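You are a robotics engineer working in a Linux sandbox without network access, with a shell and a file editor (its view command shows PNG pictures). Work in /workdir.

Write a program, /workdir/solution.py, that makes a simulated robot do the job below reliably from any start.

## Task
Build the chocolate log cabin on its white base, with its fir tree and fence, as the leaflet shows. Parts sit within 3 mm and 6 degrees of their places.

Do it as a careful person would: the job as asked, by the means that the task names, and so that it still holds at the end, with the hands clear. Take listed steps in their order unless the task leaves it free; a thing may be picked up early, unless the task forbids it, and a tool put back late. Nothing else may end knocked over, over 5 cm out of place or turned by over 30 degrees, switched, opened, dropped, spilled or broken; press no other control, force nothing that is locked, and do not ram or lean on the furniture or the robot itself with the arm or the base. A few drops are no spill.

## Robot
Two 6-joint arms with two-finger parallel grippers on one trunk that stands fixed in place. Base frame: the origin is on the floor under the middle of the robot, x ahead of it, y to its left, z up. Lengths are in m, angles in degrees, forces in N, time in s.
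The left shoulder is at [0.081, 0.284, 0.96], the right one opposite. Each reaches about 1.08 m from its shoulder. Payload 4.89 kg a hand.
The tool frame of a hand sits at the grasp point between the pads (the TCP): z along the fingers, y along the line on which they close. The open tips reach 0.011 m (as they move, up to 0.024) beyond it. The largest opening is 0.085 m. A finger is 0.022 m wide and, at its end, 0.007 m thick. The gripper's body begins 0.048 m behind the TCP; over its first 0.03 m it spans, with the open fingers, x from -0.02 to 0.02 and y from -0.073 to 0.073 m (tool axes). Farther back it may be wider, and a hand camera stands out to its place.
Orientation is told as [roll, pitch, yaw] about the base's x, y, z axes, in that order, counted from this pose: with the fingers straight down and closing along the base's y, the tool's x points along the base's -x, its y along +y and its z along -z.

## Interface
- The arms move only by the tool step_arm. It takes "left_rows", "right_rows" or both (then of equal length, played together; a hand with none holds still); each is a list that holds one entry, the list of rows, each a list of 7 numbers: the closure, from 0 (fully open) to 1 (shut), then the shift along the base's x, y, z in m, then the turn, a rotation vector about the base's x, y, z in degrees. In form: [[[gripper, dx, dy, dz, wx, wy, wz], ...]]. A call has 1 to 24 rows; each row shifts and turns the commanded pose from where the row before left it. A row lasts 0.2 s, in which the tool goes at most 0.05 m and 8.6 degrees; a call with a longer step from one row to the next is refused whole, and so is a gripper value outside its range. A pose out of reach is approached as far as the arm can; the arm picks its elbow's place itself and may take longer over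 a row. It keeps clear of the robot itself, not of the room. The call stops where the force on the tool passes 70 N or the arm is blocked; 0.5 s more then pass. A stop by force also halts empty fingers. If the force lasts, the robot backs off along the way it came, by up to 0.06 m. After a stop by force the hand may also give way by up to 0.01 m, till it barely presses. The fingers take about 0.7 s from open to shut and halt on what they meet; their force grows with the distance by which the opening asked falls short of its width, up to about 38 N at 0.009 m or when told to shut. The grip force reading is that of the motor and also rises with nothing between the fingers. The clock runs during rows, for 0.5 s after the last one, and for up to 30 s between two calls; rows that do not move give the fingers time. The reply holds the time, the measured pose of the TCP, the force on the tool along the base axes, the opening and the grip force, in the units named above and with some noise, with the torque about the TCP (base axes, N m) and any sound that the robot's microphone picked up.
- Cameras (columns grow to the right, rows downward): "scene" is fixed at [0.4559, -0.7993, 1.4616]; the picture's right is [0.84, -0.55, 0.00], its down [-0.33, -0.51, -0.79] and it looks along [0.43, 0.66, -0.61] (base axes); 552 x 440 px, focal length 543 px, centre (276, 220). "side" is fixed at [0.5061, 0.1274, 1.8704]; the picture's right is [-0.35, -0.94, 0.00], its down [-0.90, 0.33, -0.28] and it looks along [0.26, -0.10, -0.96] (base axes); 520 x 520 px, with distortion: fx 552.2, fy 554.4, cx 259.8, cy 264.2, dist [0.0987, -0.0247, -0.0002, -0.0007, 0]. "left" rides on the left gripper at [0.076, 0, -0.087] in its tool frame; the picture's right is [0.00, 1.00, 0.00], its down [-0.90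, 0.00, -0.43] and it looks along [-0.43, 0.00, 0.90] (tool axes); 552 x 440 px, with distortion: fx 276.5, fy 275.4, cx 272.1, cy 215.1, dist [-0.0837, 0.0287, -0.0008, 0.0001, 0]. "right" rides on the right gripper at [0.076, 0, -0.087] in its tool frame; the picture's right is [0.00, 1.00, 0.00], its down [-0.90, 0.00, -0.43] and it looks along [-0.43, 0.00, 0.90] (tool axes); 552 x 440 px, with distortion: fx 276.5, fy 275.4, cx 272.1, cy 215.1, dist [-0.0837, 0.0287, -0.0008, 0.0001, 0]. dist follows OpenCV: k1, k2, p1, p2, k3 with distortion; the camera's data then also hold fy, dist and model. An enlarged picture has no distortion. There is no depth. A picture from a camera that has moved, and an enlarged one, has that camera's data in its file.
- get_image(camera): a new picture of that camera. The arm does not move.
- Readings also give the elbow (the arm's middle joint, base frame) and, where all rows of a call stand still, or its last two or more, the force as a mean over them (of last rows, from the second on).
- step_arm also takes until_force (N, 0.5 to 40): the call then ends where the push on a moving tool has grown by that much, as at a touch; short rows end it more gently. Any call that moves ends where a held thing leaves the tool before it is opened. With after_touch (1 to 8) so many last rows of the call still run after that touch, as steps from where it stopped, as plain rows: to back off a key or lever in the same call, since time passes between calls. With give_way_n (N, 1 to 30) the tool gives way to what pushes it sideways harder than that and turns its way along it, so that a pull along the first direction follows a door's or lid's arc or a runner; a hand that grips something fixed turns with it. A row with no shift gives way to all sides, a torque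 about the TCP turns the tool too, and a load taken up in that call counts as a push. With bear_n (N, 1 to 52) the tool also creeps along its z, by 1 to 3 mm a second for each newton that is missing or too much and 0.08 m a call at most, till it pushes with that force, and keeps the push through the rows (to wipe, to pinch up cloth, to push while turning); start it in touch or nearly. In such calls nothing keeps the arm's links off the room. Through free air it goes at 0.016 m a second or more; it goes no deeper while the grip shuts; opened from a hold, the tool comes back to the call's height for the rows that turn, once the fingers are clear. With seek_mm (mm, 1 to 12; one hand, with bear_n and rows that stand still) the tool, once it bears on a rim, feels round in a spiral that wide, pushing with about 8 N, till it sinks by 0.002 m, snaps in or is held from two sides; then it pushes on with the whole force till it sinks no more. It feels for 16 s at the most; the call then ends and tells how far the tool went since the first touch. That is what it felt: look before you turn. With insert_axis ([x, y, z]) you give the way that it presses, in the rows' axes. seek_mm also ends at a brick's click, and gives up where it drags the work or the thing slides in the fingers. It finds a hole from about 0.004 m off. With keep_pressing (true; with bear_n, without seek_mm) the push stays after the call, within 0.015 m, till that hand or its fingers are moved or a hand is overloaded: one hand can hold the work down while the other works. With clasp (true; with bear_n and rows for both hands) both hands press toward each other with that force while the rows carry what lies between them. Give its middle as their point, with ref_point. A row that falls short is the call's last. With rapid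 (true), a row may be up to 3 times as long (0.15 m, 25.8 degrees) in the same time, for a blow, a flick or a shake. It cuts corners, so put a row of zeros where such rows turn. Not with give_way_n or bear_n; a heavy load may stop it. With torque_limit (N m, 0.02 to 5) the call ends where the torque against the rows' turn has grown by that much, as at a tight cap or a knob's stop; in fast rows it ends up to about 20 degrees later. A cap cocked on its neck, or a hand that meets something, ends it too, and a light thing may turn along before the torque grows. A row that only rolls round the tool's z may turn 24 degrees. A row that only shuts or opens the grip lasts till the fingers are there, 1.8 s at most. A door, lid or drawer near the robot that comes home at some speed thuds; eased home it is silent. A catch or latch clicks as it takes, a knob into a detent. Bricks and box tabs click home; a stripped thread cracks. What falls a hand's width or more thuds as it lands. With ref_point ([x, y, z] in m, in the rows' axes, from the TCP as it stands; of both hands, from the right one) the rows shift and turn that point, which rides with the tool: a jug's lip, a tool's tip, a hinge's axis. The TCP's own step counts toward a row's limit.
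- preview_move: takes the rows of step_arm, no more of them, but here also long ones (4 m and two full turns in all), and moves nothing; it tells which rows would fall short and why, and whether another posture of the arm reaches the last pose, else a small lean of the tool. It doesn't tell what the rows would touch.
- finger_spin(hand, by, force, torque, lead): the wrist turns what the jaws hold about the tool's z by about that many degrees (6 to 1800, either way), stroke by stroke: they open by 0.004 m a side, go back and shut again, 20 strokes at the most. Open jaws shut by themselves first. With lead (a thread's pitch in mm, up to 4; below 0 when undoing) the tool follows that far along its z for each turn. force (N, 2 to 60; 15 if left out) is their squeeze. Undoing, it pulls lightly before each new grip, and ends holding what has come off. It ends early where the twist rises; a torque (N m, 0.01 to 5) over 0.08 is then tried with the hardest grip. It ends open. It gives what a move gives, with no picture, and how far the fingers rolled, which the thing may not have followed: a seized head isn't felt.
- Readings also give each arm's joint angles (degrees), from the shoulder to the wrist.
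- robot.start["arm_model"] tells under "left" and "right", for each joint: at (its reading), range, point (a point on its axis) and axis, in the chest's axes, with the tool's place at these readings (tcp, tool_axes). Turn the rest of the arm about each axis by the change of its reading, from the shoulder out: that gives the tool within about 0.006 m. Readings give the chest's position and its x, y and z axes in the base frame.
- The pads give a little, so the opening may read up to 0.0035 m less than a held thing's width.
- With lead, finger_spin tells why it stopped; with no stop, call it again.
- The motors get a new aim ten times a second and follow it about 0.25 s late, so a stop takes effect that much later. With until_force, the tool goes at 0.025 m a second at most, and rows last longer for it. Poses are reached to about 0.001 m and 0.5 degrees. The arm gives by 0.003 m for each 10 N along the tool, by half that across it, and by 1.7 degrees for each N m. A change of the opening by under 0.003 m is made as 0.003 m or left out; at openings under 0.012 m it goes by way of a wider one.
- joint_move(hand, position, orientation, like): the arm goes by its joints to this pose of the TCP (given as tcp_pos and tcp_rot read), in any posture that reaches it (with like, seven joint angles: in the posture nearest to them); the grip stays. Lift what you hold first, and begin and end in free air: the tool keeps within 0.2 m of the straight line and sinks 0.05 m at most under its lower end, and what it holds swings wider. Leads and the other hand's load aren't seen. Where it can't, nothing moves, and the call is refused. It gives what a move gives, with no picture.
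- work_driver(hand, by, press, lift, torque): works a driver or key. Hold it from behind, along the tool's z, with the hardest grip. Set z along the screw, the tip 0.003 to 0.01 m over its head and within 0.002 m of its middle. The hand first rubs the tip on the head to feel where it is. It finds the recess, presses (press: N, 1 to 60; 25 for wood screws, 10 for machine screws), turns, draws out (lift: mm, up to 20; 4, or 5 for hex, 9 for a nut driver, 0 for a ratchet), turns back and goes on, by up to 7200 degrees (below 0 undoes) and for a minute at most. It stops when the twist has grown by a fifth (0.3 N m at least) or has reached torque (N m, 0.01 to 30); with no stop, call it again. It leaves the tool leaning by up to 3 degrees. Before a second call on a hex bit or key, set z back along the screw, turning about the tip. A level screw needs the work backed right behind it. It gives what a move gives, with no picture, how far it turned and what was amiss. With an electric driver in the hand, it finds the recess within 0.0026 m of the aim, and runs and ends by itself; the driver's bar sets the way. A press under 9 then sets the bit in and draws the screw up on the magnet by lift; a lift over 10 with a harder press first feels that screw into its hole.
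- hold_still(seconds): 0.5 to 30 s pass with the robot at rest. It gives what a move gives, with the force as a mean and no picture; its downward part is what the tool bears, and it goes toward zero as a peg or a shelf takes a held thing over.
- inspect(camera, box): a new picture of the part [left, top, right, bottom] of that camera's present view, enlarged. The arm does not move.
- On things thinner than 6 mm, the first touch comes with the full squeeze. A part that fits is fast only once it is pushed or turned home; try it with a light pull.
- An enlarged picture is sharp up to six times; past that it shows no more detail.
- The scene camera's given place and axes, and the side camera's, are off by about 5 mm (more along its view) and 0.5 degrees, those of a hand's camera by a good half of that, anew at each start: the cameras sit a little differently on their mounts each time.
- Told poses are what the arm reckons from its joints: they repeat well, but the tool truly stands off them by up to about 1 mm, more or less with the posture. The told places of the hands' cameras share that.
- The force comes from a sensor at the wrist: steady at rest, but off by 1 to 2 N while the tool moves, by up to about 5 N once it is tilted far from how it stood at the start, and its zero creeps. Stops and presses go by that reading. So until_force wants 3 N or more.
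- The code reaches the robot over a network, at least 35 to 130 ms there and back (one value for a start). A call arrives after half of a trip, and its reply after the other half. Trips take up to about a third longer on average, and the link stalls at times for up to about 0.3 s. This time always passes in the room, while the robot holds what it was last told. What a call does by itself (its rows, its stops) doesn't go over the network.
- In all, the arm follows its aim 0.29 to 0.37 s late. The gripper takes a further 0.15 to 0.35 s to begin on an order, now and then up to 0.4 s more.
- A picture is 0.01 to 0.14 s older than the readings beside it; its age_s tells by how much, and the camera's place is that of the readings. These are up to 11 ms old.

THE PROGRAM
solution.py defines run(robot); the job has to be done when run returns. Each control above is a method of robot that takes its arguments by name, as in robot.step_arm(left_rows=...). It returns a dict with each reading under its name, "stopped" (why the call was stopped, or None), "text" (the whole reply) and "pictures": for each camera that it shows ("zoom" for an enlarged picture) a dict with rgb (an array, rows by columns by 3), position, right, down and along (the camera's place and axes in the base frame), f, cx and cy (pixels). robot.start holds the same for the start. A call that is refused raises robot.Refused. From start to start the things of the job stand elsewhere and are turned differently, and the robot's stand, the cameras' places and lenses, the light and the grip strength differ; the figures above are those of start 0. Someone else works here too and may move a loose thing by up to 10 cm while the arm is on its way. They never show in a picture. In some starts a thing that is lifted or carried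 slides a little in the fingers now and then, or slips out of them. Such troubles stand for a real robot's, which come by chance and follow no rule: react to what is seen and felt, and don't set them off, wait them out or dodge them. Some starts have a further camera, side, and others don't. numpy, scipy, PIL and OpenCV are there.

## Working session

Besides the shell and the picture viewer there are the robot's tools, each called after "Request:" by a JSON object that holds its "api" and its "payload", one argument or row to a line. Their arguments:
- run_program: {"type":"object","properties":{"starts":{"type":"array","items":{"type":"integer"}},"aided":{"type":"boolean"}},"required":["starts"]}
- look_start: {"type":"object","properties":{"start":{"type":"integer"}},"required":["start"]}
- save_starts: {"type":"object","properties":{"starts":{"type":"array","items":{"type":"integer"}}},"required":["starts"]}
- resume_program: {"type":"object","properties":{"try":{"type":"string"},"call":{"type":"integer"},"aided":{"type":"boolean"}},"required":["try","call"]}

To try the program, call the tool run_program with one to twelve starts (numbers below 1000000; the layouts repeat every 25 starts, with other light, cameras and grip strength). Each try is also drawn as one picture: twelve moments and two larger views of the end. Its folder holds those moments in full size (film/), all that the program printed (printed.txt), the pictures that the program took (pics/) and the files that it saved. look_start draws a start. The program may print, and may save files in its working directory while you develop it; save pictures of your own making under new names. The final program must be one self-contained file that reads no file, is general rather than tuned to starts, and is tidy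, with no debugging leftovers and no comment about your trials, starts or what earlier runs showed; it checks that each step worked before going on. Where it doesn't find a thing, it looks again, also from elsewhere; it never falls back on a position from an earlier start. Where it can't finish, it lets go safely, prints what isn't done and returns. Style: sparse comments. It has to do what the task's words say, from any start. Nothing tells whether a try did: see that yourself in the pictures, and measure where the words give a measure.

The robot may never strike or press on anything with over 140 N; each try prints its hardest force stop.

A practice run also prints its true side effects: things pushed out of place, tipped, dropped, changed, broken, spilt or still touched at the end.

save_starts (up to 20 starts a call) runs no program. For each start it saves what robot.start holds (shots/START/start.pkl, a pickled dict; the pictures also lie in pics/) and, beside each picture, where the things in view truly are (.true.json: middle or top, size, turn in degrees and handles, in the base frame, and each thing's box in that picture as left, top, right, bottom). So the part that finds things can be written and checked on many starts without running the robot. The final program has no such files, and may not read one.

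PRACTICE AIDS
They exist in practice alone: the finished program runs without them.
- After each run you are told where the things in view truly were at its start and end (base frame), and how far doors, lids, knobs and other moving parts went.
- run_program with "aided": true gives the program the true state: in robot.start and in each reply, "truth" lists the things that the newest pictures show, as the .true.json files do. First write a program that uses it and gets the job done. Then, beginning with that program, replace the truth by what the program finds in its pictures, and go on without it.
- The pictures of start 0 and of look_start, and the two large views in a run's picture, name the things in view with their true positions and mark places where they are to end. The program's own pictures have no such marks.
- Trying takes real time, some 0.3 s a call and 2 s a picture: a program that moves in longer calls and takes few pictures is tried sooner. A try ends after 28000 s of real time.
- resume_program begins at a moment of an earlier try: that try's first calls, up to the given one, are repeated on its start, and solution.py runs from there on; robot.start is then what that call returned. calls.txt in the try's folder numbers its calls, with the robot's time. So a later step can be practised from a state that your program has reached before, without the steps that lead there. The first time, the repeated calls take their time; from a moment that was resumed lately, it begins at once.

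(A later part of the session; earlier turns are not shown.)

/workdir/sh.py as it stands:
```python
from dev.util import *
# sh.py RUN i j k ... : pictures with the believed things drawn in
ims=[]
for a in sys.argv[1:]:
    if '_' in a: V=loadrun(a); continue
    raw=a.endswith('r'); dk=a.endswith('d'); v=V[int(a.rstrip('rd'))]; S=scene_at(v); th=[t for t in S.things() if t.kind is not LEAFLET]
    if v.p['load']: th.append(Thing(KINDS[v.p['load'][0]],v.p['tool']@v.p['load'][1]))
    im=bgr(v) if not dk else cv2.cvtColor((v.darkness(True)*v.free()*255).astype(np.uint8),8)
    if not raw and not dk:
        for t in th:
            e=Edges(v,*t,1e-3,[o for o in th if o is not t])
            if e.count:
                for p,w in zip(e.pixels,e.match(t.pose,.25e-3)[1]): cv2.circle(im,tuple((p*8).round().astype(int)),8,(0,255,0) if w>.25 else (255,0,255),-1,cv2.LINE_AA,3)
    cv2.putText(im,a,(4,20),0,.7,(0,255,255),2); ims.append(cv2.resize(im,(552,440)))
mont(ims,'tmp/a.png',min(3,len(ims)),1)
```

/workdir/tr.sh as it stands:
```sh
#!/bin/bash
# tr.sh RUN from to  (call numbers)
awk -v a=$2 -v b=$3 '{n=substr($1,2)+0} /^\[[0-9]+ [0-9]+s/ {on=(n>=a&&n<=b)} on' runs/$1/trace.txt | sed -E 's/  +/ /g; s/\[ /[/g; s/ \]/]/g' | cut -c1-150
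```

```bash
cd /workdir && sed -n 1,226p src/d_arm.py
```

```text
# ---------------------------------------------------------------- the arms

FULL_OPENING = 85.4
STRETCH, SIDESTEP, WRIST, TOOL, LINK_RADIUS = 0.816, 0.134, 0.1, 0.242, 0.06
ELBOW_ROOM = 0.21
PARKED_ARM = Shape([box((-150, 60), (-90, 90), (-30, 400))], step=25)


def tip_reach(opening):
    """How far the finger tips reach beyond the TCP at an opening (mm)."""
    return np.sqrt(57 ** 2 - (opening / 2 - 5.7) ** 2) - 33


@functools.cache
def gripper_shape(opening):
    a, t = opening / 2, tip_reach(opening)
    knuckle = [(53, -62 - 0.25 * opening), (66 + 0.06 * opening, -67 - 0.25 * opening)]
    finger = [
        box((-11, 11), (a, a + 7), (t - 38, t)),
        box((-8, 8), (a + 6, a + 13.5), (t - 42, t - 6)),
        bar([(a + 1, t - 38), (a + 13, t - 38), (a + 31, t - 44), (a + 34, t - 58), (a + 1, t - 58)], (-14, 14)),
        bar([(a + 34, t - 49), (a + 20, t - 56)] + knuckle, (-14, 14)),
        bar([(0.8 * a + 2, t - 54), (0.8 * a + 16, t - 54), (7, -84), (21, -84)], (-20, 20)),
    ]
    body = [
        bar(mirrored([(22, -49), (42, -80), (42, -100)]), (-20, 20)),
        bar(mirrored(knuckle + [(40, -100)]), (-14, 14)),
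        [(43 * np.cos(k * 45 * DEG), 43 * np.sin(k * 45 * DEG), z) for k in range(8) for z in (-98, -190)],
        box((-57, -30), (-22, 22), (-120, -79)),
    ]
    camera = plate([(60, -92), (90, -77), (101, -101), (71, -115), (36, -127), (36, -115)], 44)
    solids = finger + [np.array(s) * [1, -1, 1] for s in finger] + body
    return Shape(solids + [camera], step=4), Shape(solids, step=50)


def pad_shape(opening):
    """The finger pads as their own camera sees them."""
    a, t = opening / 2, tip_reach(opening) - 0.3
    corner = [(5.5 + 5.5 * np.cos(k), t - 5.5 + 5.5 * np.sin(k)) for k in np.linspace(0, np.pi / 2, 9)]
    outline = mirrored([(11, t - 37)] + corner)
    solids = [[(x, side * y, z) for x, z in outline for y in (a, a + 6.45)] for side in (-1, 1)]
    x, z = corner[3]
    return Shape(solids, [((x, side * a, z), (x, side * (a + 6.45), z)) for side in (-1, 1)], step=1)


class Kinematics:
    """A posture is: azimuth, reach and height of the forearm's end, wrist pitch, wrist swing, spin."""

    def __init__(self, shoulder, side):
        self.shoulder, self.side = np.array(shoulder), side
        self.home = shift(*self.shoulder + [0.46, 0, 0.09]) @ DOWN
        self.keep_out = Thing(PARKED_ARM, shift(*self.home[:3, 3] * [1, -1, 1]))
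        self.leeway = abs(self.shoulder[1]) + ELBOW_ROOM

    def posture(self, T):
        (xx, xy, xz), (yx, yy, yz), (zx, zy, zz) = np.moveaxis(T[..., :3, :3], (-1, -2), (0, 1))
        x, y, z = np.moveaxis(T[..., :3, 3] - TOOL * T[..., :3, 2] - self.shoulder, -1, 0)
        azimuth = np.arctan2(y, x) - np.arcsin(self.side * SIDESTEP / np.maximum(np.hypot(x, y), SIDESTEP))
        c, s = np.cos(azimuth), np.sin(azimuth)
        pitch, swing = np.arctan2(c * zx + s * zy, -zz), np.arcsin(np.clip(c * zy - s * zx, -1, 1))
        level, steep = np.cos(pitch), np.sin(pitch)
        spin = np.arctan2(level * (c * yx + s * yy) + steep * yz, -level * (c * xx + s * xy) - steep * xz)
        return np.array([azimuth, c * x + s * y - WRIST * level, z - WRIST * steep, pitch, swing, spin])

    def spare_reach(self, T):
        """How much further the arm could stretch at these poses; negative where it can't take them."""
        _, out, up, pitch, swing, spin = self.posture(T)
        fine = (out > 0.28) & (abs(pitch) < 95 * DEG) & (abs(swing) < 66 * DEG)
        spare = np.minimum(STRETCH - np.hypot(out, up), (172 - abs(spin) / DEG) * 2 * MM)
        return np.where(fine, spare, -1)

    def joints(self, q):
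        """The TCP's pose, and points along the forearm and the wrist."""
        plane = shift(*self.shoulder) @ turn("z", q[0] / DEG)
        first = np.array([q[1], 0, q[2]])
        second = first + [0, self.side * SIDESTEP, 0]
        wrist = shift(*second) @ turn("y", -q[3] / DEG) @ shift(WRIST)
        tool = wrist @ turn("x", q[4] / DEG) @ DOWN @ turn("z", q[5] / DEG) @ shift(z=TOOL)
        links = [np.linspace(first / 2, first, 9), np.linspace(first, second, 4), np.linspace(second, wrist[:3, 3], 3)]
        return plane @ tool, apply(plane, np.vstack(links))

    def body(self, T, opening):
        """The hand, the wrist and the forearm at a pose, as things to keep clear of."""
        links, cube = self.joints(self.posture(T))[1], np.array(box(*[span(0, 2 * LINK_RADIUS)] * 3))
        solids = [np.vstack([links[i] + cube, links[j] + cube]) / MM for i, j in ((0, 8), (9, 12), (13, 15))]
        return [Thing(Shape(solids, step=40), np.eye(4)), Thing(gripper_shape(round(opening))[0], T)]

    def between(self, A, B):
        """Poses on the way by the joints from A to B, about a row apart."""
        q, r = self.posture(A), self.posture(B)
        poses = [self.joints(p)[0] for p in np.linspace(q, r, 9)]
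        rows = 8 * np.max([np.divide(gap(*pair), (0.043, 7.6)) for pair in itertools.pairwise(poses)])
        return [self.joints(p)[0] for p in np.linspace(q, r, int(rows) + 2)[1:]]

    def drawn_in(self, T):
        """The pose, drawn toward the shoulder as far as the reach demands."""
        inward = unit((self.shoulder - T[:3, 3]) * [1, 1, 0])
        for _ in range(60):
            if np.hypot(*self.posture(T)[1:3]) < STRETCH - 2 * MM:
                break
            T = shift(*inward * 2 * MM) @ T
        return T

    def column(self, T, height):
        """Poses from T up to a height above it, as straight as the reach allows."""
        steps = np.linspace(0, height, int(np.ceil(height / 0.03)) + 1)[1:]
        return [T] + [self.drawn_in(raised(T, step)) for step in steps]


def row(A, B):
    return np.r_[B[:3, 3] - A[:3, 3], twist(B @ inv(A))[3:] / DEG]


class Arm(Kinematics):
    def __init__(self, robot, name):
        start = robot.start
        shoulder = np.add(start["chest position"], start["arm_model"][name]["point"][0])
        super().__init__(shoulder, 1 if name == "right" else -1)
        self.robot, self.name = robot, name
        self.read(start)
        self.aim, self.closure = self.pose, 0.0
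        self.leeway = max(self.leeway, abs(self.joints(self.posture(self.pose))[1][:, 1]).max() + LINK_RADIUS + 0.02)
        self.mount, self.mount_readings = np.eye(4), []
        self.lens = start["pictures"][name]
        self.note_mount(self.lens)
        self.load, self.load_width = None, 0.0

    def read(self, reply):
        R = Rotation.from_euler("xyz", reply[self.name + "_tcp_rot"], degrees=True).as_matrix()
        self.pose = frame(R, reply[self.name + "_tcp_pos"]) @ DOWN
        self.opening = reply[self.name + "_gripper_width"] / MM
        self.force = np.array(reply[self.name + "_ft_force"])
        self.grip_force = reply[self.name + "_grasp_force"]

    def note_mount(self, picture):
        self.mount_readings.append(twist(inv(self.pose) @ camera_pose(picture)))
        self.told_mount = motion(np.mean(self.mount_readings, axis=0))

    @property
    def camera(self):
        return self.told_mount @ self.mount

    @property
    def hand(self):
        return Thing(gripper_shape(round(self.opening))[1], self.pose)

    @property
    def parked(self):
        return gap(self.aim, self.home)[0] < 0.01

    @property
    def held(self):
        return Thing(self.load.kind, self.pose @ self.load.pose)

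    @property
    def sag(self):
        """How far the load could slide down and still hang in the fingers."""
        if not self.load:
            return 0.0
        points = apply(self.load.pose, self.load.kind.outline)
        top = points[abs(points[:, 0]) < 0.012, 2].min(initial=1)
        return float(np.clip((tip_reach(self.load_width) - 10) * MM - top, 0, 0.03))

    def facing(self, T, distance):
        """The pose, fingers down in the axes of T, in which the camera sees T's origin clear of the fingers."""
        return T @ DOWN @ shift(*-apply(self.camera, distance * unit(np.array([0, -0.22, 1]))))

    def step(self, rows, **options):
        rows = [[self.closure, *map(float, numbers)] for numbers in rows]
        reply = self.robot.step_arm(**{self.name + "_rows": [rows]}, **options)
        self.read(reply)
        return reply["stopped"]

    def open_to(self, opening):
        self.closure = float(np.clip(1 - opening / FULL_OPENING, 0, 1))
        for _ in range(3):
            before = self.opening
            self.step(np.zeros((2, 6)))
            if abs(self.opening - opening) < 1.5 or abs(self.opening - before) < 0.3:
                break

    def pinches(self, width):
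        """Whether something of about this width keeps the fingers apart."""
        if abs(self.opening - width) > 3 or self.grip_force < 4:
            self.step(np.zeros((3, 6)))
        return abs(self.opening - width) < 3

    def keeps_hold(self):
        """Whether the load is still between the fingers, which close in on it if it has slid to a thinner place."""
        if not self.pinches(self.load_width):
            if self.opening < self.load_width:
                self.open_to(0)
            self.load_width = self.opening
        return self.opening > 3

    def follow(self, poses, pace=0.045, **options):
        """Moves through the poses by at most `pace` a row; False if that ended early."""
        path = [self.aim]
        for T in poses:
            origin, v = path[-1], twist(inv(path[-1]) @ T)
            n = int(max(np.linalg.norm(v[:3]) / pace, np.linalg.norm(v[3:]) / min(8 * DEG, 6 * pace))) + 1
            path += [origin @ motion(v * k / n) for k in range(1, n + 1)]
        for first in range(0, len(path) - 1, 24):
            part = path[first:first + 25]
            stopped = self.step([row(A, B) for A, B in itertools.pairwise(part)], **options)
            far, angle = gap(part[-1], self.pose)
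            if stopped or far > 4 * MM or angle > 2.5:
                self.aim = self.pose
                return False
            self.aim = part[-1]
            if not options:
                self.aim = self.aim @ motion(0.25 * twist(inv(self.aim) @ self.pose))
        return True

    def settle(self, T, within=0.3 * MM):
        """Goes to a pose and corrects for the friction in the joints."""
        if np.dot(gap(T, self.aim), (1 / MM, 1)) > 2:
            self.follow([T], pace=0.005, until_force=6)
        for _ in range(3):
            far, angle = gap(T, self.pose)
            if max(far, angle * MM) < within or far > 4 * MM or angle > 3:
                break
            self.step([0.8 * row(self.pose, T)])
        self.aim = self.pose
        return gap(T, self.pose)[0] < 1.5 * MM
```

```bash
cd /workdir && ls runs | tail -15 && python sh.py 025_start74 143r 151r 159r 164r 168r 171r; sed -n 1,400p src/g_build.py | wc -l; wc -l src/*.py
```

```text
023_start709
023_start873
023_start930
024_start524
024_start74
024_start90
024_start99
025_start124
025_start51
025_start55
025_start59
025_start65
025_start68
025_start74
025_start76
400
   189 src/a_geom.py
   164 src/b_parts.py
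   335 src/c_vision.py
   272 src/d_arm.py
   324 src/e_scene.py
   436 src/f_plan.py
   500 src/g_build.py
  2220 total
```

View /workdir/tmp/a.png

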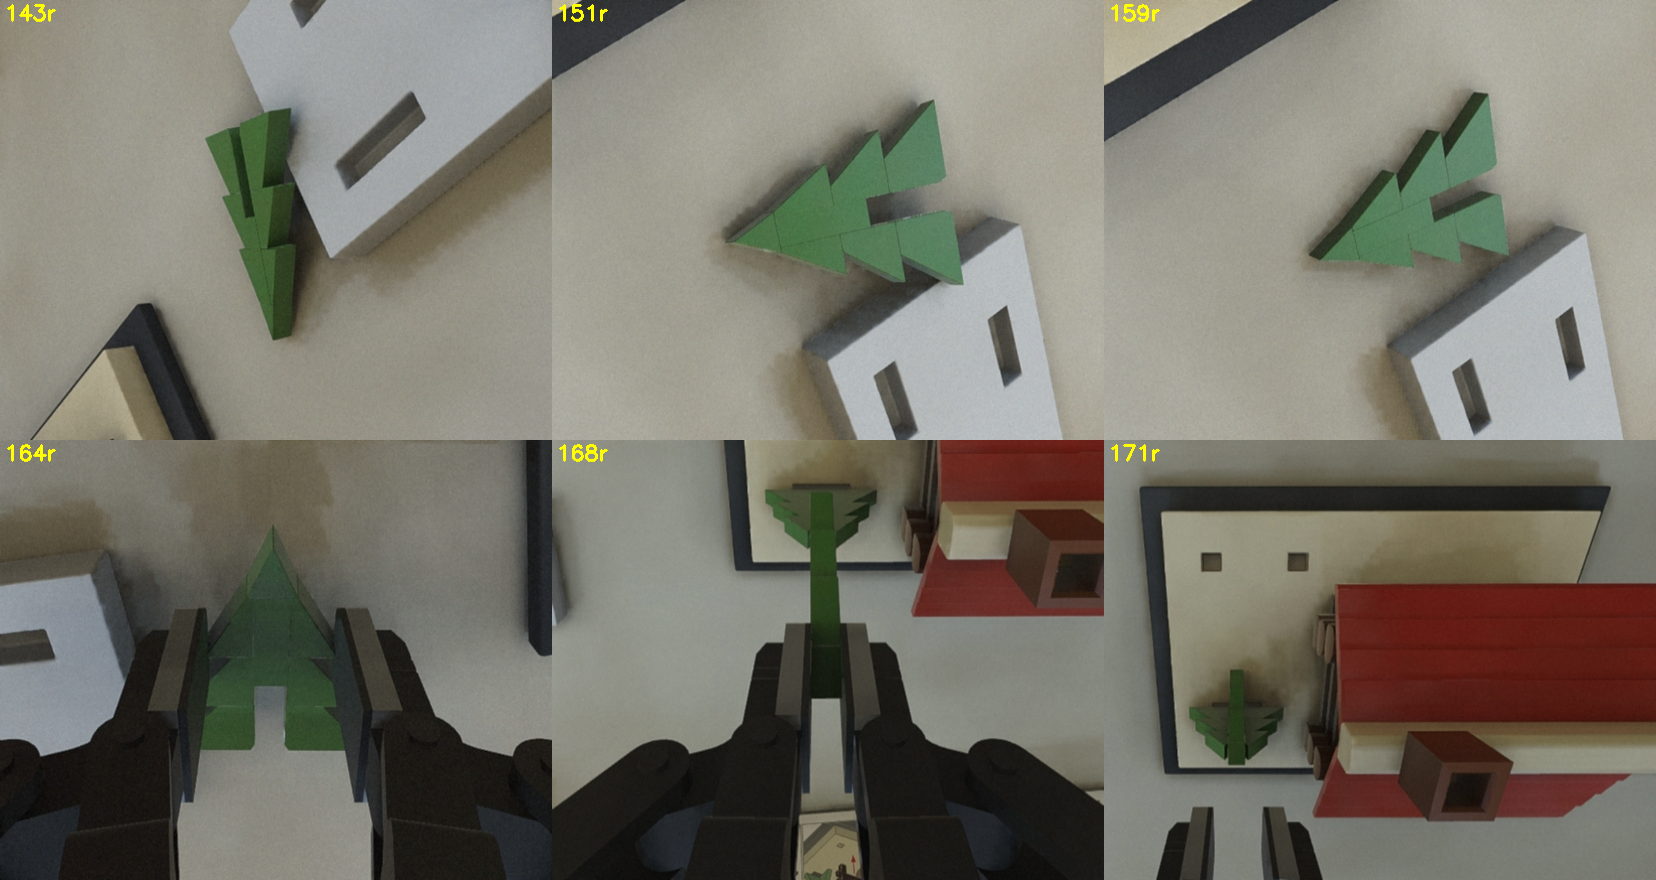

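```bash
cd /workdir && python sh.py 025_start74 165r 166r 167r 169r 170r 172r; ./tr.sh 025_start74 512 560 | cut -c1-220
```

```text
[512 858s p162] refit 0.7 [-0.26 -0.01 -0.13 0.01 -0.15 -0.07]
[513 861s p162] down [0.26 -0.03 0.57 -0.05 -0.07 -0.09] [-0.6 -0.4 -0.2]
[514 861s p163] refit 0.64 [-0.26 0.18 -0.46 -0.18 0.24 -0.14]
[518 867s p163] shut -2.7 18.5 [-0.6 -0.2 -0.5] [-0.11 -0. -0.91 0. 0.15 0.]
[520 868s p164] load 15.0 0.51 0.21 31.3
[525 876s p166] pads 0.43 227 [-0.08 -2.17 1.51]
[525 876s p166] MEASURE 0.37 288 [-0.5 0. 0.23 -0.02 14.96 0.03]
[528 885s p167] load 0.5 0.48 0.3 31.3
[533 897s p167] HANDOVER [-0.16 -0.04 -0.17 -0.06 0.06 -0.1] 0.55 [-0.1 1.5 -2.4]
[539 911s p168] load 0.5 0.47 0.24 8.0
[540 911s p169] fixture 0.79 543 [0.49 1.12 0.75 -0.02 0. -0.15]
[544 916s p169] above [-0.83 -0.36 63.64 -0.2 0.4 -0.36] [-0.4 -0.9 0.4]
[545 920s p169] touch [0.54 -0.26 9.24 -0.3 -0.2 0.14] [-0.5 -0.5 0.7]
[549 923s p171] fixture 0.74 780 [-0.08 0.04 -0.1 -0.01 -0. 0.02]
[549 923s p171] sits 16 [0.39 0.43 0.96 0.09] 1 96 [0.77 0.02 -0.15 0.02 0.22 -0.06]
[549 923s p171] MOVE fence right 6.97 0 0.0 [838.04 -358.55 764.05] to [708.44 -66.6 758.98] [0. 0. 1.] 0.0 5.7
[553 933s p172] refit 0.75 [-0.34 0.56 1.07 0.1 -0.03 -0.11]
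[554 936s p172] down [0.53 -0.14 0.2 -0.33 -0.15 0.03] [-0.5 -0.3 0.]
[555 936s p173] refit 0.68 [-0.14 -0.13 -0.16 -0.06 0.04 -0.1]
[557 939s p173] shut 0.4 37.4 [-0.3 0. -0.3] [0.64 -0. 0.04 0. -0.11 -0.]
[560 944s p174] load 0.0 0.5 0.26 6.1
```

View /workdir/tmp/a.png

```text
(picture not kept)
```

```bash
cd /workdir && cat src/g_build.py
```

```text
# ---------------------------------------------------------------- the job

TILES = {"right": [(0.72, -0.58), (0.97, -0.58), (0.97, -0.3), (0.97, -0.03), (0.72, -0.03), (0.72, -0.3)],
         "left": [(0.72, 0.5), (0.99, 0.5), (0.99, 0.24), (0.72, 0.24)]}
SLIDES = np.arange(-2, 38, 0.5) * MM
NUDGES = (0, 0), (0, 0), (0, 0), (1, 1), (-1, -1), (1, -1), (-1, 1)
MOST_TRIES = 14


class GiveUp(Exception):
    pass


class Setback(Exception):
    """Things aren't as believed around the spot that this carries."""


class Builder:
    def __init__(self, robot):
        self.arms = [Arm(robot, name) for name in HANDS]
        self.scene = Scene()
        self.fallen, self.dragged, self.searched = set(), set(), []
        self.slants = itertools.cycle((0, 12, 6))

    # moving about

    def other(self, arm):
        return self.arms[arm is self.arms[0]]

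    def travel(self, arm, goal):
        other = self.other(arm)
        return (other.parked or self.go(other, other.home)) and self.go(arm, goal)

    def go(self, arm, goal):
        other = self.other(arm)
        also = [] if other.parked else other.body(other.pose, other.opening) + ([other.held] if other.load else [])
        for _ in range(2):
            way = self.scene.route(arm, goal, also, 0.016, arm.sag) or self.scene.route(arm, goal, also, 2 * MM)
            if way and self.carry(arm, way):
                return True
            trace("  NOT ARRIVED", bool(way), twist(inv(goal) @ arm.pose) / UNITS, arm.force)
            self.lift(arm, 0.02)
        return False

    def carry(self, arm, poses, **options):
        """Follows the poses and makes sure that what the hand held is still in it."""
        arrived = arm.follow(poses, **options)
        if arm.load and not arm.keeps_hold():
            trace("  SLIPPED", arm.held.middle / MM, arm.opening, arm.grip_force)
            self.lose_track(arm)
        return arrived

    def lose_track(self, arm):
        lost, arm.load = arm.held, None
        self.fallen.add(lost.kind)
        raise Setback(lost.middle)

    def lift(self, arm, height):
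        self.carry(arm, arm.column(arm.aim, max(height, 0))[1:], pace=0.008 if arm.load else 0.015)

    # looking

    def sweep(self):
        """Views of the whole table, each time at another slant."""
        views, extra = [], next(self.slants)
        for arm in self.arms:
            for x, y in TILES[arm.name]:
                slant = turn("y", -extra - 18 * (x > 0.9)) @ turn("x", (-extra - 15 * (abs(y) > 0.4)) * arm.side)
                pose, points = arm.facing(shift(x, y, TABLE) @ slant, 0.42), box(span(x, 0.38), span(y, 0.42), [TABLE])
                views += [(arm, view) for view in self.look(arm, [pose], np.array(points))]
        return views

    def look(self, arm, poses, points):
        views = []
        for T in poses:
            if self.travel(arm, T):
                if arm.closure and not arm.load:
                    arm.open_to(FULL_OPENING)
                views.append(arm.picture(points))
        return views

    def look_around(self, points, distance, count, arm=None):
        arm = arm or nearest_arm(self.arms, points.mean(0))
        return self.look(arm, self.scene.viewpoints(arm, points.mean(0), distance, count), points)

    def calibrate(self, arm):
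        base = self.scene.base
        base_views, finger_views = self.look_around(base.bounds(0.015), 0.29, 7, arm), []
        if not self.travel(arm, arm.facing(shift(0.8, arm.shoulder[1], TABLE), 0.36)):
            return False
        for opening in 85, 42:
            arm.open_to(opening)
            view = arm.picture(Thing(pad_shape(opening), arm.pose).bounds(5 * MM))
            view.blockers = []
            finger_views.append((view, arm.pose, arm.opening))
        pose = arm.calibrate(base_views, base.pose, finger_views)
        if pose is not None:
            base.pose, self.scene.table = pose, pose[2, 3]
        return pose is not None

    def survey(self):
        scene, waiting = self.scene, self.arms[::-1]
        for _ in range(4):
            seen = self.sweep()
            views = [view for _, view in seen]
            for shape in BASE, LEAFLET:
                scene.find_fixture(shape, views)
            while BASE in scene.fixtures and waiting and self.calibrate(waiting[0]):
                waiting.pop(0)
            if not waiting:
                for arm, view in seen:
                    view.pose = view.told @ arm.mount
                for shape in LEAFLET, RACK:
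                    scene.find_fixture(shape, views)
                scene.find_parts(views)
                scene.note_ground()
                return
        raise GiveUp("the base was not found")

    def examine(self, spot, reach):
        low, high = spot[:2] - reach, spot[:2] + reach
        views = self.look_around(np.array(box(*zip(low, high), [TABLE + 0.04])), 0.32, 5)
        self.scene.revise(views, (low - 0.03, high + 0.03), self.fallen)

    def review(self, spot):
        """Looks at the surroundings of a spot, and over the whole table if a part is still missing."""
        scene = self.scene
        for arm in self.arms:
            if arm.aim[2, 3] < TABLE + 0.2:
                self.lift(arm, 0.04)
        self.examine(spot, 0.15)
        if scene.missing():
            trace("SEARCH", [kind.name for kind in scene.missing()])
            views = [view for _, view in self.sweep()]
            scene.revise(views, WORK_AREA, self.fallen)
            self.fallen |= set(scene.missing())
            fresh = (lead for lead in scene.leads(views, spot)
                     if scene.missing() and all(np.linalg.norm(lead - old) > 0.04 for old in self.searched))
            for lead in itertools.islice(fresh, 4):
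                trace("LEAD", lead / MM)
                self.searched.append(lead)
                self.examine(lead, 0.08)
        if scene.missing():
            scene.letdowns += 1
        else:
            self.searched = []

    def dismiss(self, part):
        self.scene.loose.remove(part)
        self.scene.letdowns += 1
        raise Setback(part.middle)

    def study(self, part):
        """Settles from close by which way a part lies."""
        views = self.look_around(part.bounds(0.02), 0.27, 3)
        slack = TUMBLED if part.kind in self.fallen else LYING
        found = [self.scene.judge(views, part.kind, T, slack, 4 * MM, part)
                 for T in (part.pose, *part.kind.doubles(part.pose))]
        merit, seen = max(found, key=lambda entry: entry[0])
        trace("  study", part.kind.name, np.array([f[0] * 100 for f in found]), seen.middle / MM, seen.pose[2, :3])
        if merit < self.scene.convincing - 0.07:
            self.dismiss(part)
        part.pose = by_its_peg(views, seen.pose) if part.kind is ROOF else seen.pose
        part.doubtful = False

    # taking and leaving

    def refit(self, arm, part, reach, least):
        """Makes sure that a part is still there, and corrects its pose if the view is a good one."""
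        merit, seen = self.scene.judge([arm.picture(part.bounds(0.015))], *part, reach=reach, but=part)
        trace("  refit", merit, twist(inv(part.pose) @ seen.pose) / UNITS)
        if merit > 0.44:
            part.pose = seen.pose
        elif merit < least + 25 * gap(seen.pose, part.pose)[0]:
            self.dismiss(part)

    def grip(self, move, sighted=True):
        """Shuts the fingers on the part of a move; returns its pose in the hand."""
        arm, part, grasps = move.arm, move.part, grasps_of(move.part.kind)
        grasp, width = grasps.poses[move.grasp], grasps.widths[move.grasp]

        def tool():
            return swivel(part.pose @ grasp, apply(part.pose, grasps.spots[move.grasp]), move.skew)

        if not self.travel(arm, arm.column(tool(), HOVER)[-1]):
            raise Setback(part.middle)
        arm.open_to(pick_opening(width, move.skew))
        if sighted:
            self.refit(arm, part, 6 * MM, self.scene.convincing - 0.23)
        arm.follow(arm.column(tool(), HOVER)[::-1], pace=0.02, until_force=5)
        trace("  down", twist(inv(tool()) @ arm.pose) / UNITS, arm.force)
        if gap(arm.pose, tool())[0] > 3 * MM:
            raise Setback(part.middle)
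        if sighted:
            self.refit(arm, part, 3 * MM, self.scene.convincing - 0.4)
        arm.settle(tool(), 0.6 * MM)
        arm.open_to(width - SQUEEZE)
        off = twist(inv(grasp) @ inv(part.pose) @ arm.pose) * [1, 0, 1, 0, 1, 0] * (move.skew == 0)
        trace("  shut", arm.opening - width, arm.grip_force, arm.force, off / UNITS)
        if not arm.pinches(width):
            arm.open_to(pick_opening(width, move.skew))
            raise Setback(part.middle)
        return inv(grasp @ motion(off))

    def take(self, move):
        arm = move.arm
        arm.load = Thing(move.part.kind, self.grip(move))
        arm.load_width = arm.opening
        self.scene.loose.remove(move.part)
        self.lift(arm, 0.025)

    def sight_load(self, arm):
        """Notes how far the held part has slid down; False if the hand's camera shows that it has moved otherwise."""
        (kind, T), view = arm.held, arm.picture(arm.held.bounds(0.012), bare=True)
        scores = np.array([edge_match(view, kind, raised(T, -slide), T[2, :3]) for slide in SLIDES])
        slide = SLIDES[scores.argmax()]
        trace("  load", slide / MM, scores.max(), scores[abs(SLIDES - slide) > 3 * MM].max(), arm.opening)
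        if abs(slide) < 1.2 * MM:
            return scores.max() > 0.25
        if scores.max() < max(0.4, scores[abs(SLIDES - slide) > 3 * MM].max() + 0.12) or not 0 < slide < 9.2 * MM:
            return False
        arm.load.pose = inv(arm.pose) @ raised(T, -slide)
        return True

    def measure_load(self, arm):
        """Shows the held part to the other hand's camera to find how it sits in the fingers; False if that fails."""
        viewer, views = self.other(arm), []
        stage, poses = showing(self.scene, arm, viewer)
        for T in poses if poses and self.travel(arm, stage) else []:
            if self.go(viewer, T):
                views.append(viewer.picture(apply(arm.pose, box((-0.07, 0.07), [0], (-0.02, 0.1)))))
        knuckles = Thing(Shape([box((-15, 15), span(0, arm.opening + 20), (-40, 0))]), arm.pose)
        pads = Fit(views, pad_shape(arm.opening), arm.pose, (1, 1, 1, 0.05, 0.05, 0.05), 3 * MM, [arm.held, knuckles])
        trace("  pads", pads.score, pads.count, twist(inv(arm.pose) @ pads.pose)[:3] / MM)
        for view in views:
            view.blockers.append(arm.hand)
            if pads.score > 0.25:
                view.pose = arm.pose @ inv(pads.pose) @ view.pose
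        tips = arm.pose @ at(z=17)
        slips = ([turn("y", pitch) @ at(z=down) for pitch in range(-150, 151, 15) for down in range(0, 36, 7)]
                 + [at(x, 0, z) for x in range(-36, 37, 9) for z in (-9, 0, 9)])
        guesses = [tips @ slip @ inv(tips) @ arm.held.pose for slip in slips]
        fit = best_fit(views, arm.load.kind, guesses, (6, 0.2, 6, 0.1, 10, 0.1), 7 * MM, about=tips)
        trace("  MEASURE", fit.score, fit.count, twist(inv(tips) @ fit.pose @ inv(arm.held.pose) @ tips) / UNITS)
        found = fit.score > (0.16 if max(np.divide(gap(fit.pose, arm.held.pose), TOLERANCE)) < 1 else 0.22)
        if found:
            arm.load.pose = inv(arm.pose) @ fit.pose
        return found

    def hand_over(self, move):
        """Passes the held part to the other hand; False if the first one still has it."""
        giver, taker, grasps = move.arm, move.then.arm, grasps_of(move.part.kind)
        grasp, width = grasps.poses[move.then.grasp], grasps.widths[move.then.grasp]
        known = self.sight_load(giver) or self.measure_load(giver)
        if not (known and self.travel(giver, move.goal @ inv(giver.load.pose)) and self.sight_load(giver)):
            return False
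        tool = giver.held.pose @ grasp
        taker.open_to(pick_opening(width, 0))
        if not self.go(taker, tool @ shift(z=-BACK_OFF)):
            return False
        if taker.follow([tool], pace=0.02, until_force=5):
            taker.open_to(width - SQUEEZE)
        trace("  HANDOVER", twist(inv(tool) @ taker.pose) / UNITS, taker.opening - width, taker.force)
        if taker.pinches(width):
            taker.load, taker.load_width = Thing(move.part.kind, inv(grasp)), taker.opening
            giver.load = None
        free = giver if taker.load else taker
        free.open_to(pick_opening(giver.opening if taker.load else width, 0))
        free.follow([free.aim @ shift(z=-BACK_OFF)], pace=0.01)
        return free is giver

    def lower(self, arm, goal, early):
        """Lowers the held part onto its goal; returns how far above that it came to rest."""
        tool, free = goal @ inv(arm.load.pose), arm.force[2]
        trace("  above", twist(inv(goal) @ arm.held.pose) / UNITS, arm.force)
        self.carry(arm, [raised(tool, early or -2.5 * MM)], pace=0.003, until_force=4 + 2 * (arm.load.kind in IN_RACK))
        trace("  touch", twist(inv(goal) @ arm.held.pose) / UNITS, arm.force)
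        height = arm.pose[2, 3] - tool[2, 3]
        if arm.force[2] - free > 3:
            arm.follow([raised(arm.pose, 0.8 * MM)])
        return height

    def let_go(self, arm):
        arm.open_to(arm.opening + RELEASE_GAP)
        arm.load = None
        self.lift(arm, HOVER)

    def deliver(self, move):
        """Leaves the held part at the goal of a move; False, and still holding it, if it wouldn't go there."""
        arm, scene, kind = move.arm, self.scene, move.part.kind
        step = next((s for s in scene.steps_left()
                     if STEPS[s][0] is kind and kind.miss(move.goal, scene.place(s))[0] < MM), None)
        touched = [t for t in scene.fixtures.values() if Thing(kind, move.goal).clearance([t], 0.01) < 3 * MM]
        fixture = next(iter(touched), None) if step is None else scene.base
        local = inv(fixture.pose) @ move.goal if fixture else None
        entry, glide = (TRUNK * MM, 0 if fixture else 4 * MM) if step is None else (kind.entry, kind.glide)

        def goal():
            return fixture.pose @ local if fixture else move.goal

        def above(height):
            return arm.drawn_in(raised(goal() @ inv(arm.load.pose), entry + height))

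        def feasible():
            low, high = (raised(goal() @ inv(arm.load.pose), height) for height in (move.early, entry + 2 * MM))
            return (min(map(arm.spare_reach, (low, high))) > 2 * MM
                    and scene.room(arm, low, arm.opening + RELEASE_GAP, MM) > -MM)

        def approach():
            return feasible() and self.travel(arm, above(0.015 + arm.sag))

        for attempt, nudge in enumerate(NUDGES):
            if not (attempt or approach()):
                return False
            if not self.sight_load(arm) or attempt == 2:
                if not (self.measure_load(arm) and approach()):
                    return False
                self.sight_load(arm)
            if fixture and not scene.refit_fixture(fixture, [arm.picture(fixture.bounds(5 * MM))]):
                scene.find_fixture(fixture.kind, self.look_around(fixture.bounds(0.1), 0.42, 3, arm))
                if not approach():
                    return False
                continue
            if (feasible() and arm.settle(at(*nudge) @ above(2 * MM))
                    and self.lower(arm, at(*nudge) @ goal(), move.early) < glide + 2 * MM):
                self.let_go(arm)
                if step is None:
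                    scene.loose.append(Thing(kind, goal(), lean(goal()) > 10))
                else:
                    self.check_seat(arm, step)
                return True
            self.lift(arm, above(0.02)[2, 3] - arm.aim[2, 3])
        return False

    def check_seat(self, arm, step):
        scene = self.scene
        scene.letdowns = 0
        part = scene.built[step] = Thing(STEPS[step][0], scene.place(step))
        views = [arm.picture(part.bounds(0.012)), arm.picture(scene.base.bounds(5 * MM))]
        if not (scene.refit_fixture(scene.base, views) and scene.sits(views[:1], step, part)):
            raise Setback(part.middle)

    def put_aside(self, move):
        arm, poses = move.arm, grasps_of(move.part.kind).poses
        grasp = np.argmin((((arm.load.pose @ poses - np.eye(4)) * [1, 1, 1, 50]) ** 2).sum((1, 2)))
        holds = Holds(self.scene, arm, move.part, move.part.pose, False, among=[grasp])
        aside = best_detour(self.scene, *[[(0, holds, grasp)]] * 2)
        if not (aside and self.deliver(aside)):
            self.lay_down(arm)

    def lay_down(self, arm):
        """Leaves the held part on bare table, however it hangs in the fingers."""
        spots, costs = bare_spots(self.scene, None)
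        costs += 8 * np.linalg.norm(spots - [0.75, 0, TABLE], axis=1) - 50 * np.minimum(self.scene.inland(spots), 0.12)
        poses = (shift(*spots[n] + 0.17 * UP) @ DOWN for n in ranked(costs))
        any(self.travel(arm, T) for T in itertools.islice((T for T in poses if self.scene.roomy(arm, T)), 3))
        trace("  LAY DOWN", arm.pose[:3, 3] / MM)
        self.carry(arm, [raised(arm.aim, self.scene.table + 0.028 - arm.aim[2, 3])], pace=0.005, until_force=4)
        self.fallen.add(arm.load.kind)
        self.let_go(arm)
        raise Setback(arm.pose[:3, 3])

    def transfer(self, move):
        trace("MOVE", move.part.kind.name, move.arm.name, move.cost, move.skew, move.early / MM, move.part.middle / MM, "to", move.goal[:3, 3] / MM, move.goal[2, :3], lean(move.goal @ grasps_of(move.part.kind).poses[move.grasp]), grasps_of(move.part.kind).widths[move.grasp])
        self.take(move)
        if move.then and not self.hand_over(move):
            self.lay_down(move.arm)
        move = move.then or move
        if not self.deliver(move):
            self.put_aside(move)
            raise Setback(move.goal[:3, 3])

    # bringing things into reach

    def slide(self, fixture, handle, ways):
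        """Drags a fixture one of the ways, or first takes a part out of that way; False if neither can be done."""
        scene = self.scene
        way, blockers = next(iter(ways), (None, None))
        if way is None:
            return False
        if blockers:
            move = into_the_open(scene, self.arms, blockers[0], blockers[0].kind.rests[0])
            if move:
                self.transfer(move)
            return bool(move)
        around = Scene()
        around.loose = scene.things(fixture)
        holds = [Holds(around, arm, handle, handle.pose, True) for arm in self.arms]
        move = best_move(holds, holds)
        if not move:
            return False
        self.grip(move, sighted=handle in scene.loose)
        start = move.arm.pose
        move.arm.follow([shift(*way) @ move.arm.aim], pace=0.004, until_force=30)
        trace("DRAGGED", way / MM, move.arm.force)
        for thing in [thing for thing in scene.things() if thing.clearance([fixture], MM) < 0]:
            thing.pose = move.arm.pose @ inv(start) @ thing.pose
        self.dragged.add(fixture)
        move.arm.follow([move.arm.pose])
        self.let_go(move.arm)
        self.review(fixture.middle)
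        return True

    def dislodge(self, part):
        """Gets a part out of an awkward place by any grasp, or else by bearing on it; False if neither can be done."""
        scene, takes = self.scene, [Holds(self.scene, arm, part, part.pose, True) for arm in self.arms]
        move = not part.upright and best_move(takes, takes)
        if move:
            trace("LIFT OUT", part.kind.name)
            self.take(move)
            self.lay_down(move.arm)
        slotted = part.clearance(scene.fixtures.values(), MM) < -3 * MM
        arm, tool, way = not slotted and best_drag(scene, self.arms, part) or (None,) * 3
        if not (arm and self.travel(arm, arm.column(tool, HOVER)[-1])):
            return False
        arm.open_to(0)
        arm.follow(arm.column(raised(tool, 6 * MM), HOVER)[::-1], pace=0.02, until_force=4)
        arm.follow([raised(arm.aim, -0.015)], pace=0.003, until_force=4)
        trace("DRAW OUT", part.kind.name, way / MM, twist(inv(tool) @ arm.pose) / UNITS, arm.force)
        arm.follow([shift(*way) @ arm.aim], pace=0.003, bear_n=6)
        trace("  drawn", (arm.pose - tool)[:3, 3] / MM, arm.force)
        arm.aim = arm.pose
        scene.loose.remove(part)
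        self.fallen.add(part.kind)
        self.review(part.middle + way)
        return True

    def draw_base_nearer(self):
        scene, doubt = self.scene, np.array([4 * MM, 0, 0])
        if len(scene.built) > 2 or can_finish(scene, self.arms, doubt):
            return False
        sill = Thing(SHORT_LOG, scene.base.pose @ at(CABIN[0] + HALF_LONG, CABIN[1], SLAB, 90) @ SHORT_LOG.rests[0])
        ways = ways_nearer(scene, self.arms, scene.base, (0.025, 0.035, 0.045, 0.07, 0.1))
        return self.slide(scene.base, sill, (way for way in ways if can_finish(scene, self.arms, way[0] + 2 * doubt)))

    def draw_rack_nearer(self):
        rack = self.scene.fixtures.get(RACK)
        if not rack or rack in self.dragged:
            return False
        fences = [part for part in self.scene.loose if part.kind is FENCE and part.clearance([rack], MM) < 0]
        ways = sorted(ways_nearer(self.scene, self.arms, rack, (0.042, 0.032, 0.022)), key=lambda way: len(way[1]))
        return bool(fences) and self.slide(rack, fences[0], ways)

    # the whole

    def advance(self, step, tries):
        scene, kind = self.scene, STEPS[step][0]
        if self.draw_base_nearer():
            return
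        parts = [part for part in scene.loose if part.kind is kind]
        if not parts:
            if scene.letdowns > 6:
                raise GiveUp(f"no {kind.name} was found")
            raise Setback(scene.base.middle)
        in_the_way = [part for part in parts if part.clearance([scene.base, *scene.built.values()], 0.01) < 3 * MM]
        for part in parts:
            if part.doubtful:
                self.study(part)
        move = (in_the_way and plan(scene, self.arms, in_the_way, scene.place(step), 11 * tries)
                or plan(scene, self.arms, parts, scene.place(step), 11 * tries))
        if move:
            self.transfer(move)
        elif not (any(map(self.dislodge, parts)) or kind in IN_RACK and self.draw_rack_nearer()):
            raise GiveUp(f"no arm can bring the {kind.name} to its place")

    def build(self):
        scene, tries = self.scene, collections.Counter()
        self.survey()
        while scene.steps_left():
            step = scene.steps_left()[0]
            tries[step] += 1
            if tries[step] > MOST_TRIES:
                raise GiveUp(f"the {STEPS[step][0].name} would not go to its place")
            try:
                self.advance(step, tries[step])
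            except Setback as setback:
                trace("SETBACK", setback.args[0] / MM)
                self.review(*setback.args)
            if not scene.steps_left():
                self.review(scene.base.middle)

    def withdraw(self):
        for arm in sorted(self.arms, key=lambda arm: arm.load is None):
            if arm.load:
                with contextlib.suppress(Setback):
                    self.lay_down(arm)
            self.go(arm, arm.home)


def run(robot):
    builder = Builder(robot)
    try:
        builder.build()
    except (GiveUp, robot.Refused) as reason:
        left = collections.Counter(STEPS[step][0].name for step in builder.scene.steps_left())
        print(f"Not finished: {reason}.")
        print("Not in place:", ", ".join(f"{count} x {name}" for name, count in left.items()))
    builder.withdraw()
```

```bash
cd /workdir && cp solution.py tmp/solution_dev_025.py && cat > solution.py <<'E'
def run(robot):
    robot.hold_still(seconds=0.5)
E
grep -o '"name": *"[^"]*"' shots/0/pics/*scene*.true.json | sort | uniq -c | head -30; sed -n '436,470p' runs/025_start74/calls.txt | cut -c1-200
```

```text
      1 "name": "chocolate chimney"
      1 "name": "chocolate door piece"
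      2 "name": "chocolate gable"
      1 "name": "chocolate roof"
      6 "name": "long chocolate log"
      4 "name": "short chocolate log"
      1 "name": "showpiece base"
436 642.6 s step_arm
437 642.6 s inspect
438 646.0 s step_arm
439 646.0 s inspect
440 647.6 s step_arm
441 648.6 s step_arm
442 650.1 s step_arm
443 652.0 s step_arm
444 653.3 s step_arm
445 654.3 s step_arm
446 655.8 s step_arm
447 658.7 s step_arm
448 660.8 s step_arm
449 660.8 s inspect
450 662.9 s step_arm
451 662.9 s inspect
452 666.8 s step_arm
453 666.8 s inspect
454 670.1 s step_arm
455 670.1 s inspect
456 672.9 s step_arm
457 673.0 s inspect
458 678.8 s step_arm
459 678.8 s inspect
460 683.5 s step_arm
461 683.5 s inspect
462 687.8 s step_arm
463 687.9 s inspect
464 717.7 s step_arm
465 719.8 s step_arm
466 723.0 s step_arm
467 724.8 s step_arm
468 728.8 s step_arm
469 730.3 s step_arm
470 735.2 s step_arm
```

Request:
{"api": "resume_program", "payload": {
  "try": "025_start74",
  "call": 500
}}

```text
start 74: the program ran to its end; ended at 827 s after 1 calls; force stops 0; side effects: none; picture: runs/026_start74/film.png
truly, at the start (base frame, m): showpiece base middle [0.753, 0.004, 0.76], turned -84.0 degrees; long chocolate log middle [0.641, 0.233, 0.749], turned -96.0 degrees; long chocolate log middle [0.693, 0.257, 0.749], turned -101.0 degrees; short chocolate log middle [0.921, 0.439, 0.749], turned 171.0 degrees; short chocolate log middle [0.728, 0.396, 0.749], turned -102.0 degrees; long chocolate log middle [0.762, 0.252, 0.749], turned -79.0 degrees; long chocolate log middle [0.981, 0.123, 0.749], turned 106.0 degrees; short chocolate log middle [0.775, 0.397, 0.749], turned -89.0 degrees; short chocolate log middle [0.832, 0.342, 0.749], turned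 -115.0 degrees; long chocolate log middle [0.803, 0.546, 0.749], turned 10.0 degrees; long chocolate log middle [0.904, 0.002, 0.749], turned 96.0 degrees; chocolate gable middle [0.893, 0.305, 0.763], turned -96.0 degrees; chocolate gable middle [1.043, 0.4, 0.763], turned -164.0 degrees; chocolate roof middle [0.722, -0.28, 0.772], turned 82.0 degrees; chocolate chimney middle [0.987, -0.169, 0.753], turned 6.0 degrees; chocolate door piece middle [0.835, -0.263, 0.773], turned -88.0 degrees
truly, at the end (base frame, m): showpiece base middle [0.753, 0.004, 0.76], turned -84.0 degrees; long chocolate log middle [0.797, 0.041, 0.779], turned -84.0 degrees; long chocolate log middle [0.798, 0.041, 0.797], turned -84.0 degrees; short chocolate log middle [0.771, -0.007, 0.806], turned -174.0 degrees; short chocolate log middle [0.77, -0.007, 0.788], turned -174.0 degrees; long chocolate log middle [0.733, 0.035, 0.779], turned -84.0 degrees; long chocolate log middle [0.798, 0.041, 0.815], turned 96.0 degrees; short chocolate log middle [0.761, 0.083, 0.788], turned -174.0 degrees; short chocolate log middle [0.761, 0.083, 0.806], turned -174.0 degrees; long chocolate log middle [0.734, 0.034, 0.797], turned -84.0 degrees; long chocolate log middle [0.734, 0.035, 0.815], turned 96.0 degrees; chocolate gable middle [0.761, 0.083, 0.838], turned -174.0 degrees; chocolate gable middle [0.77, -0.008, 0.838], turned -174.0 degrees; chocolate roof middle [0.766, 0.037, 0.857], turned -84.0 degrees; chocolate chimney middle [0.769, 0.001, 0.891], turned 96.0 degrees; chocolate door piece middle [0.719, 0.033, 0.786], turned -82.0 degrees
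```

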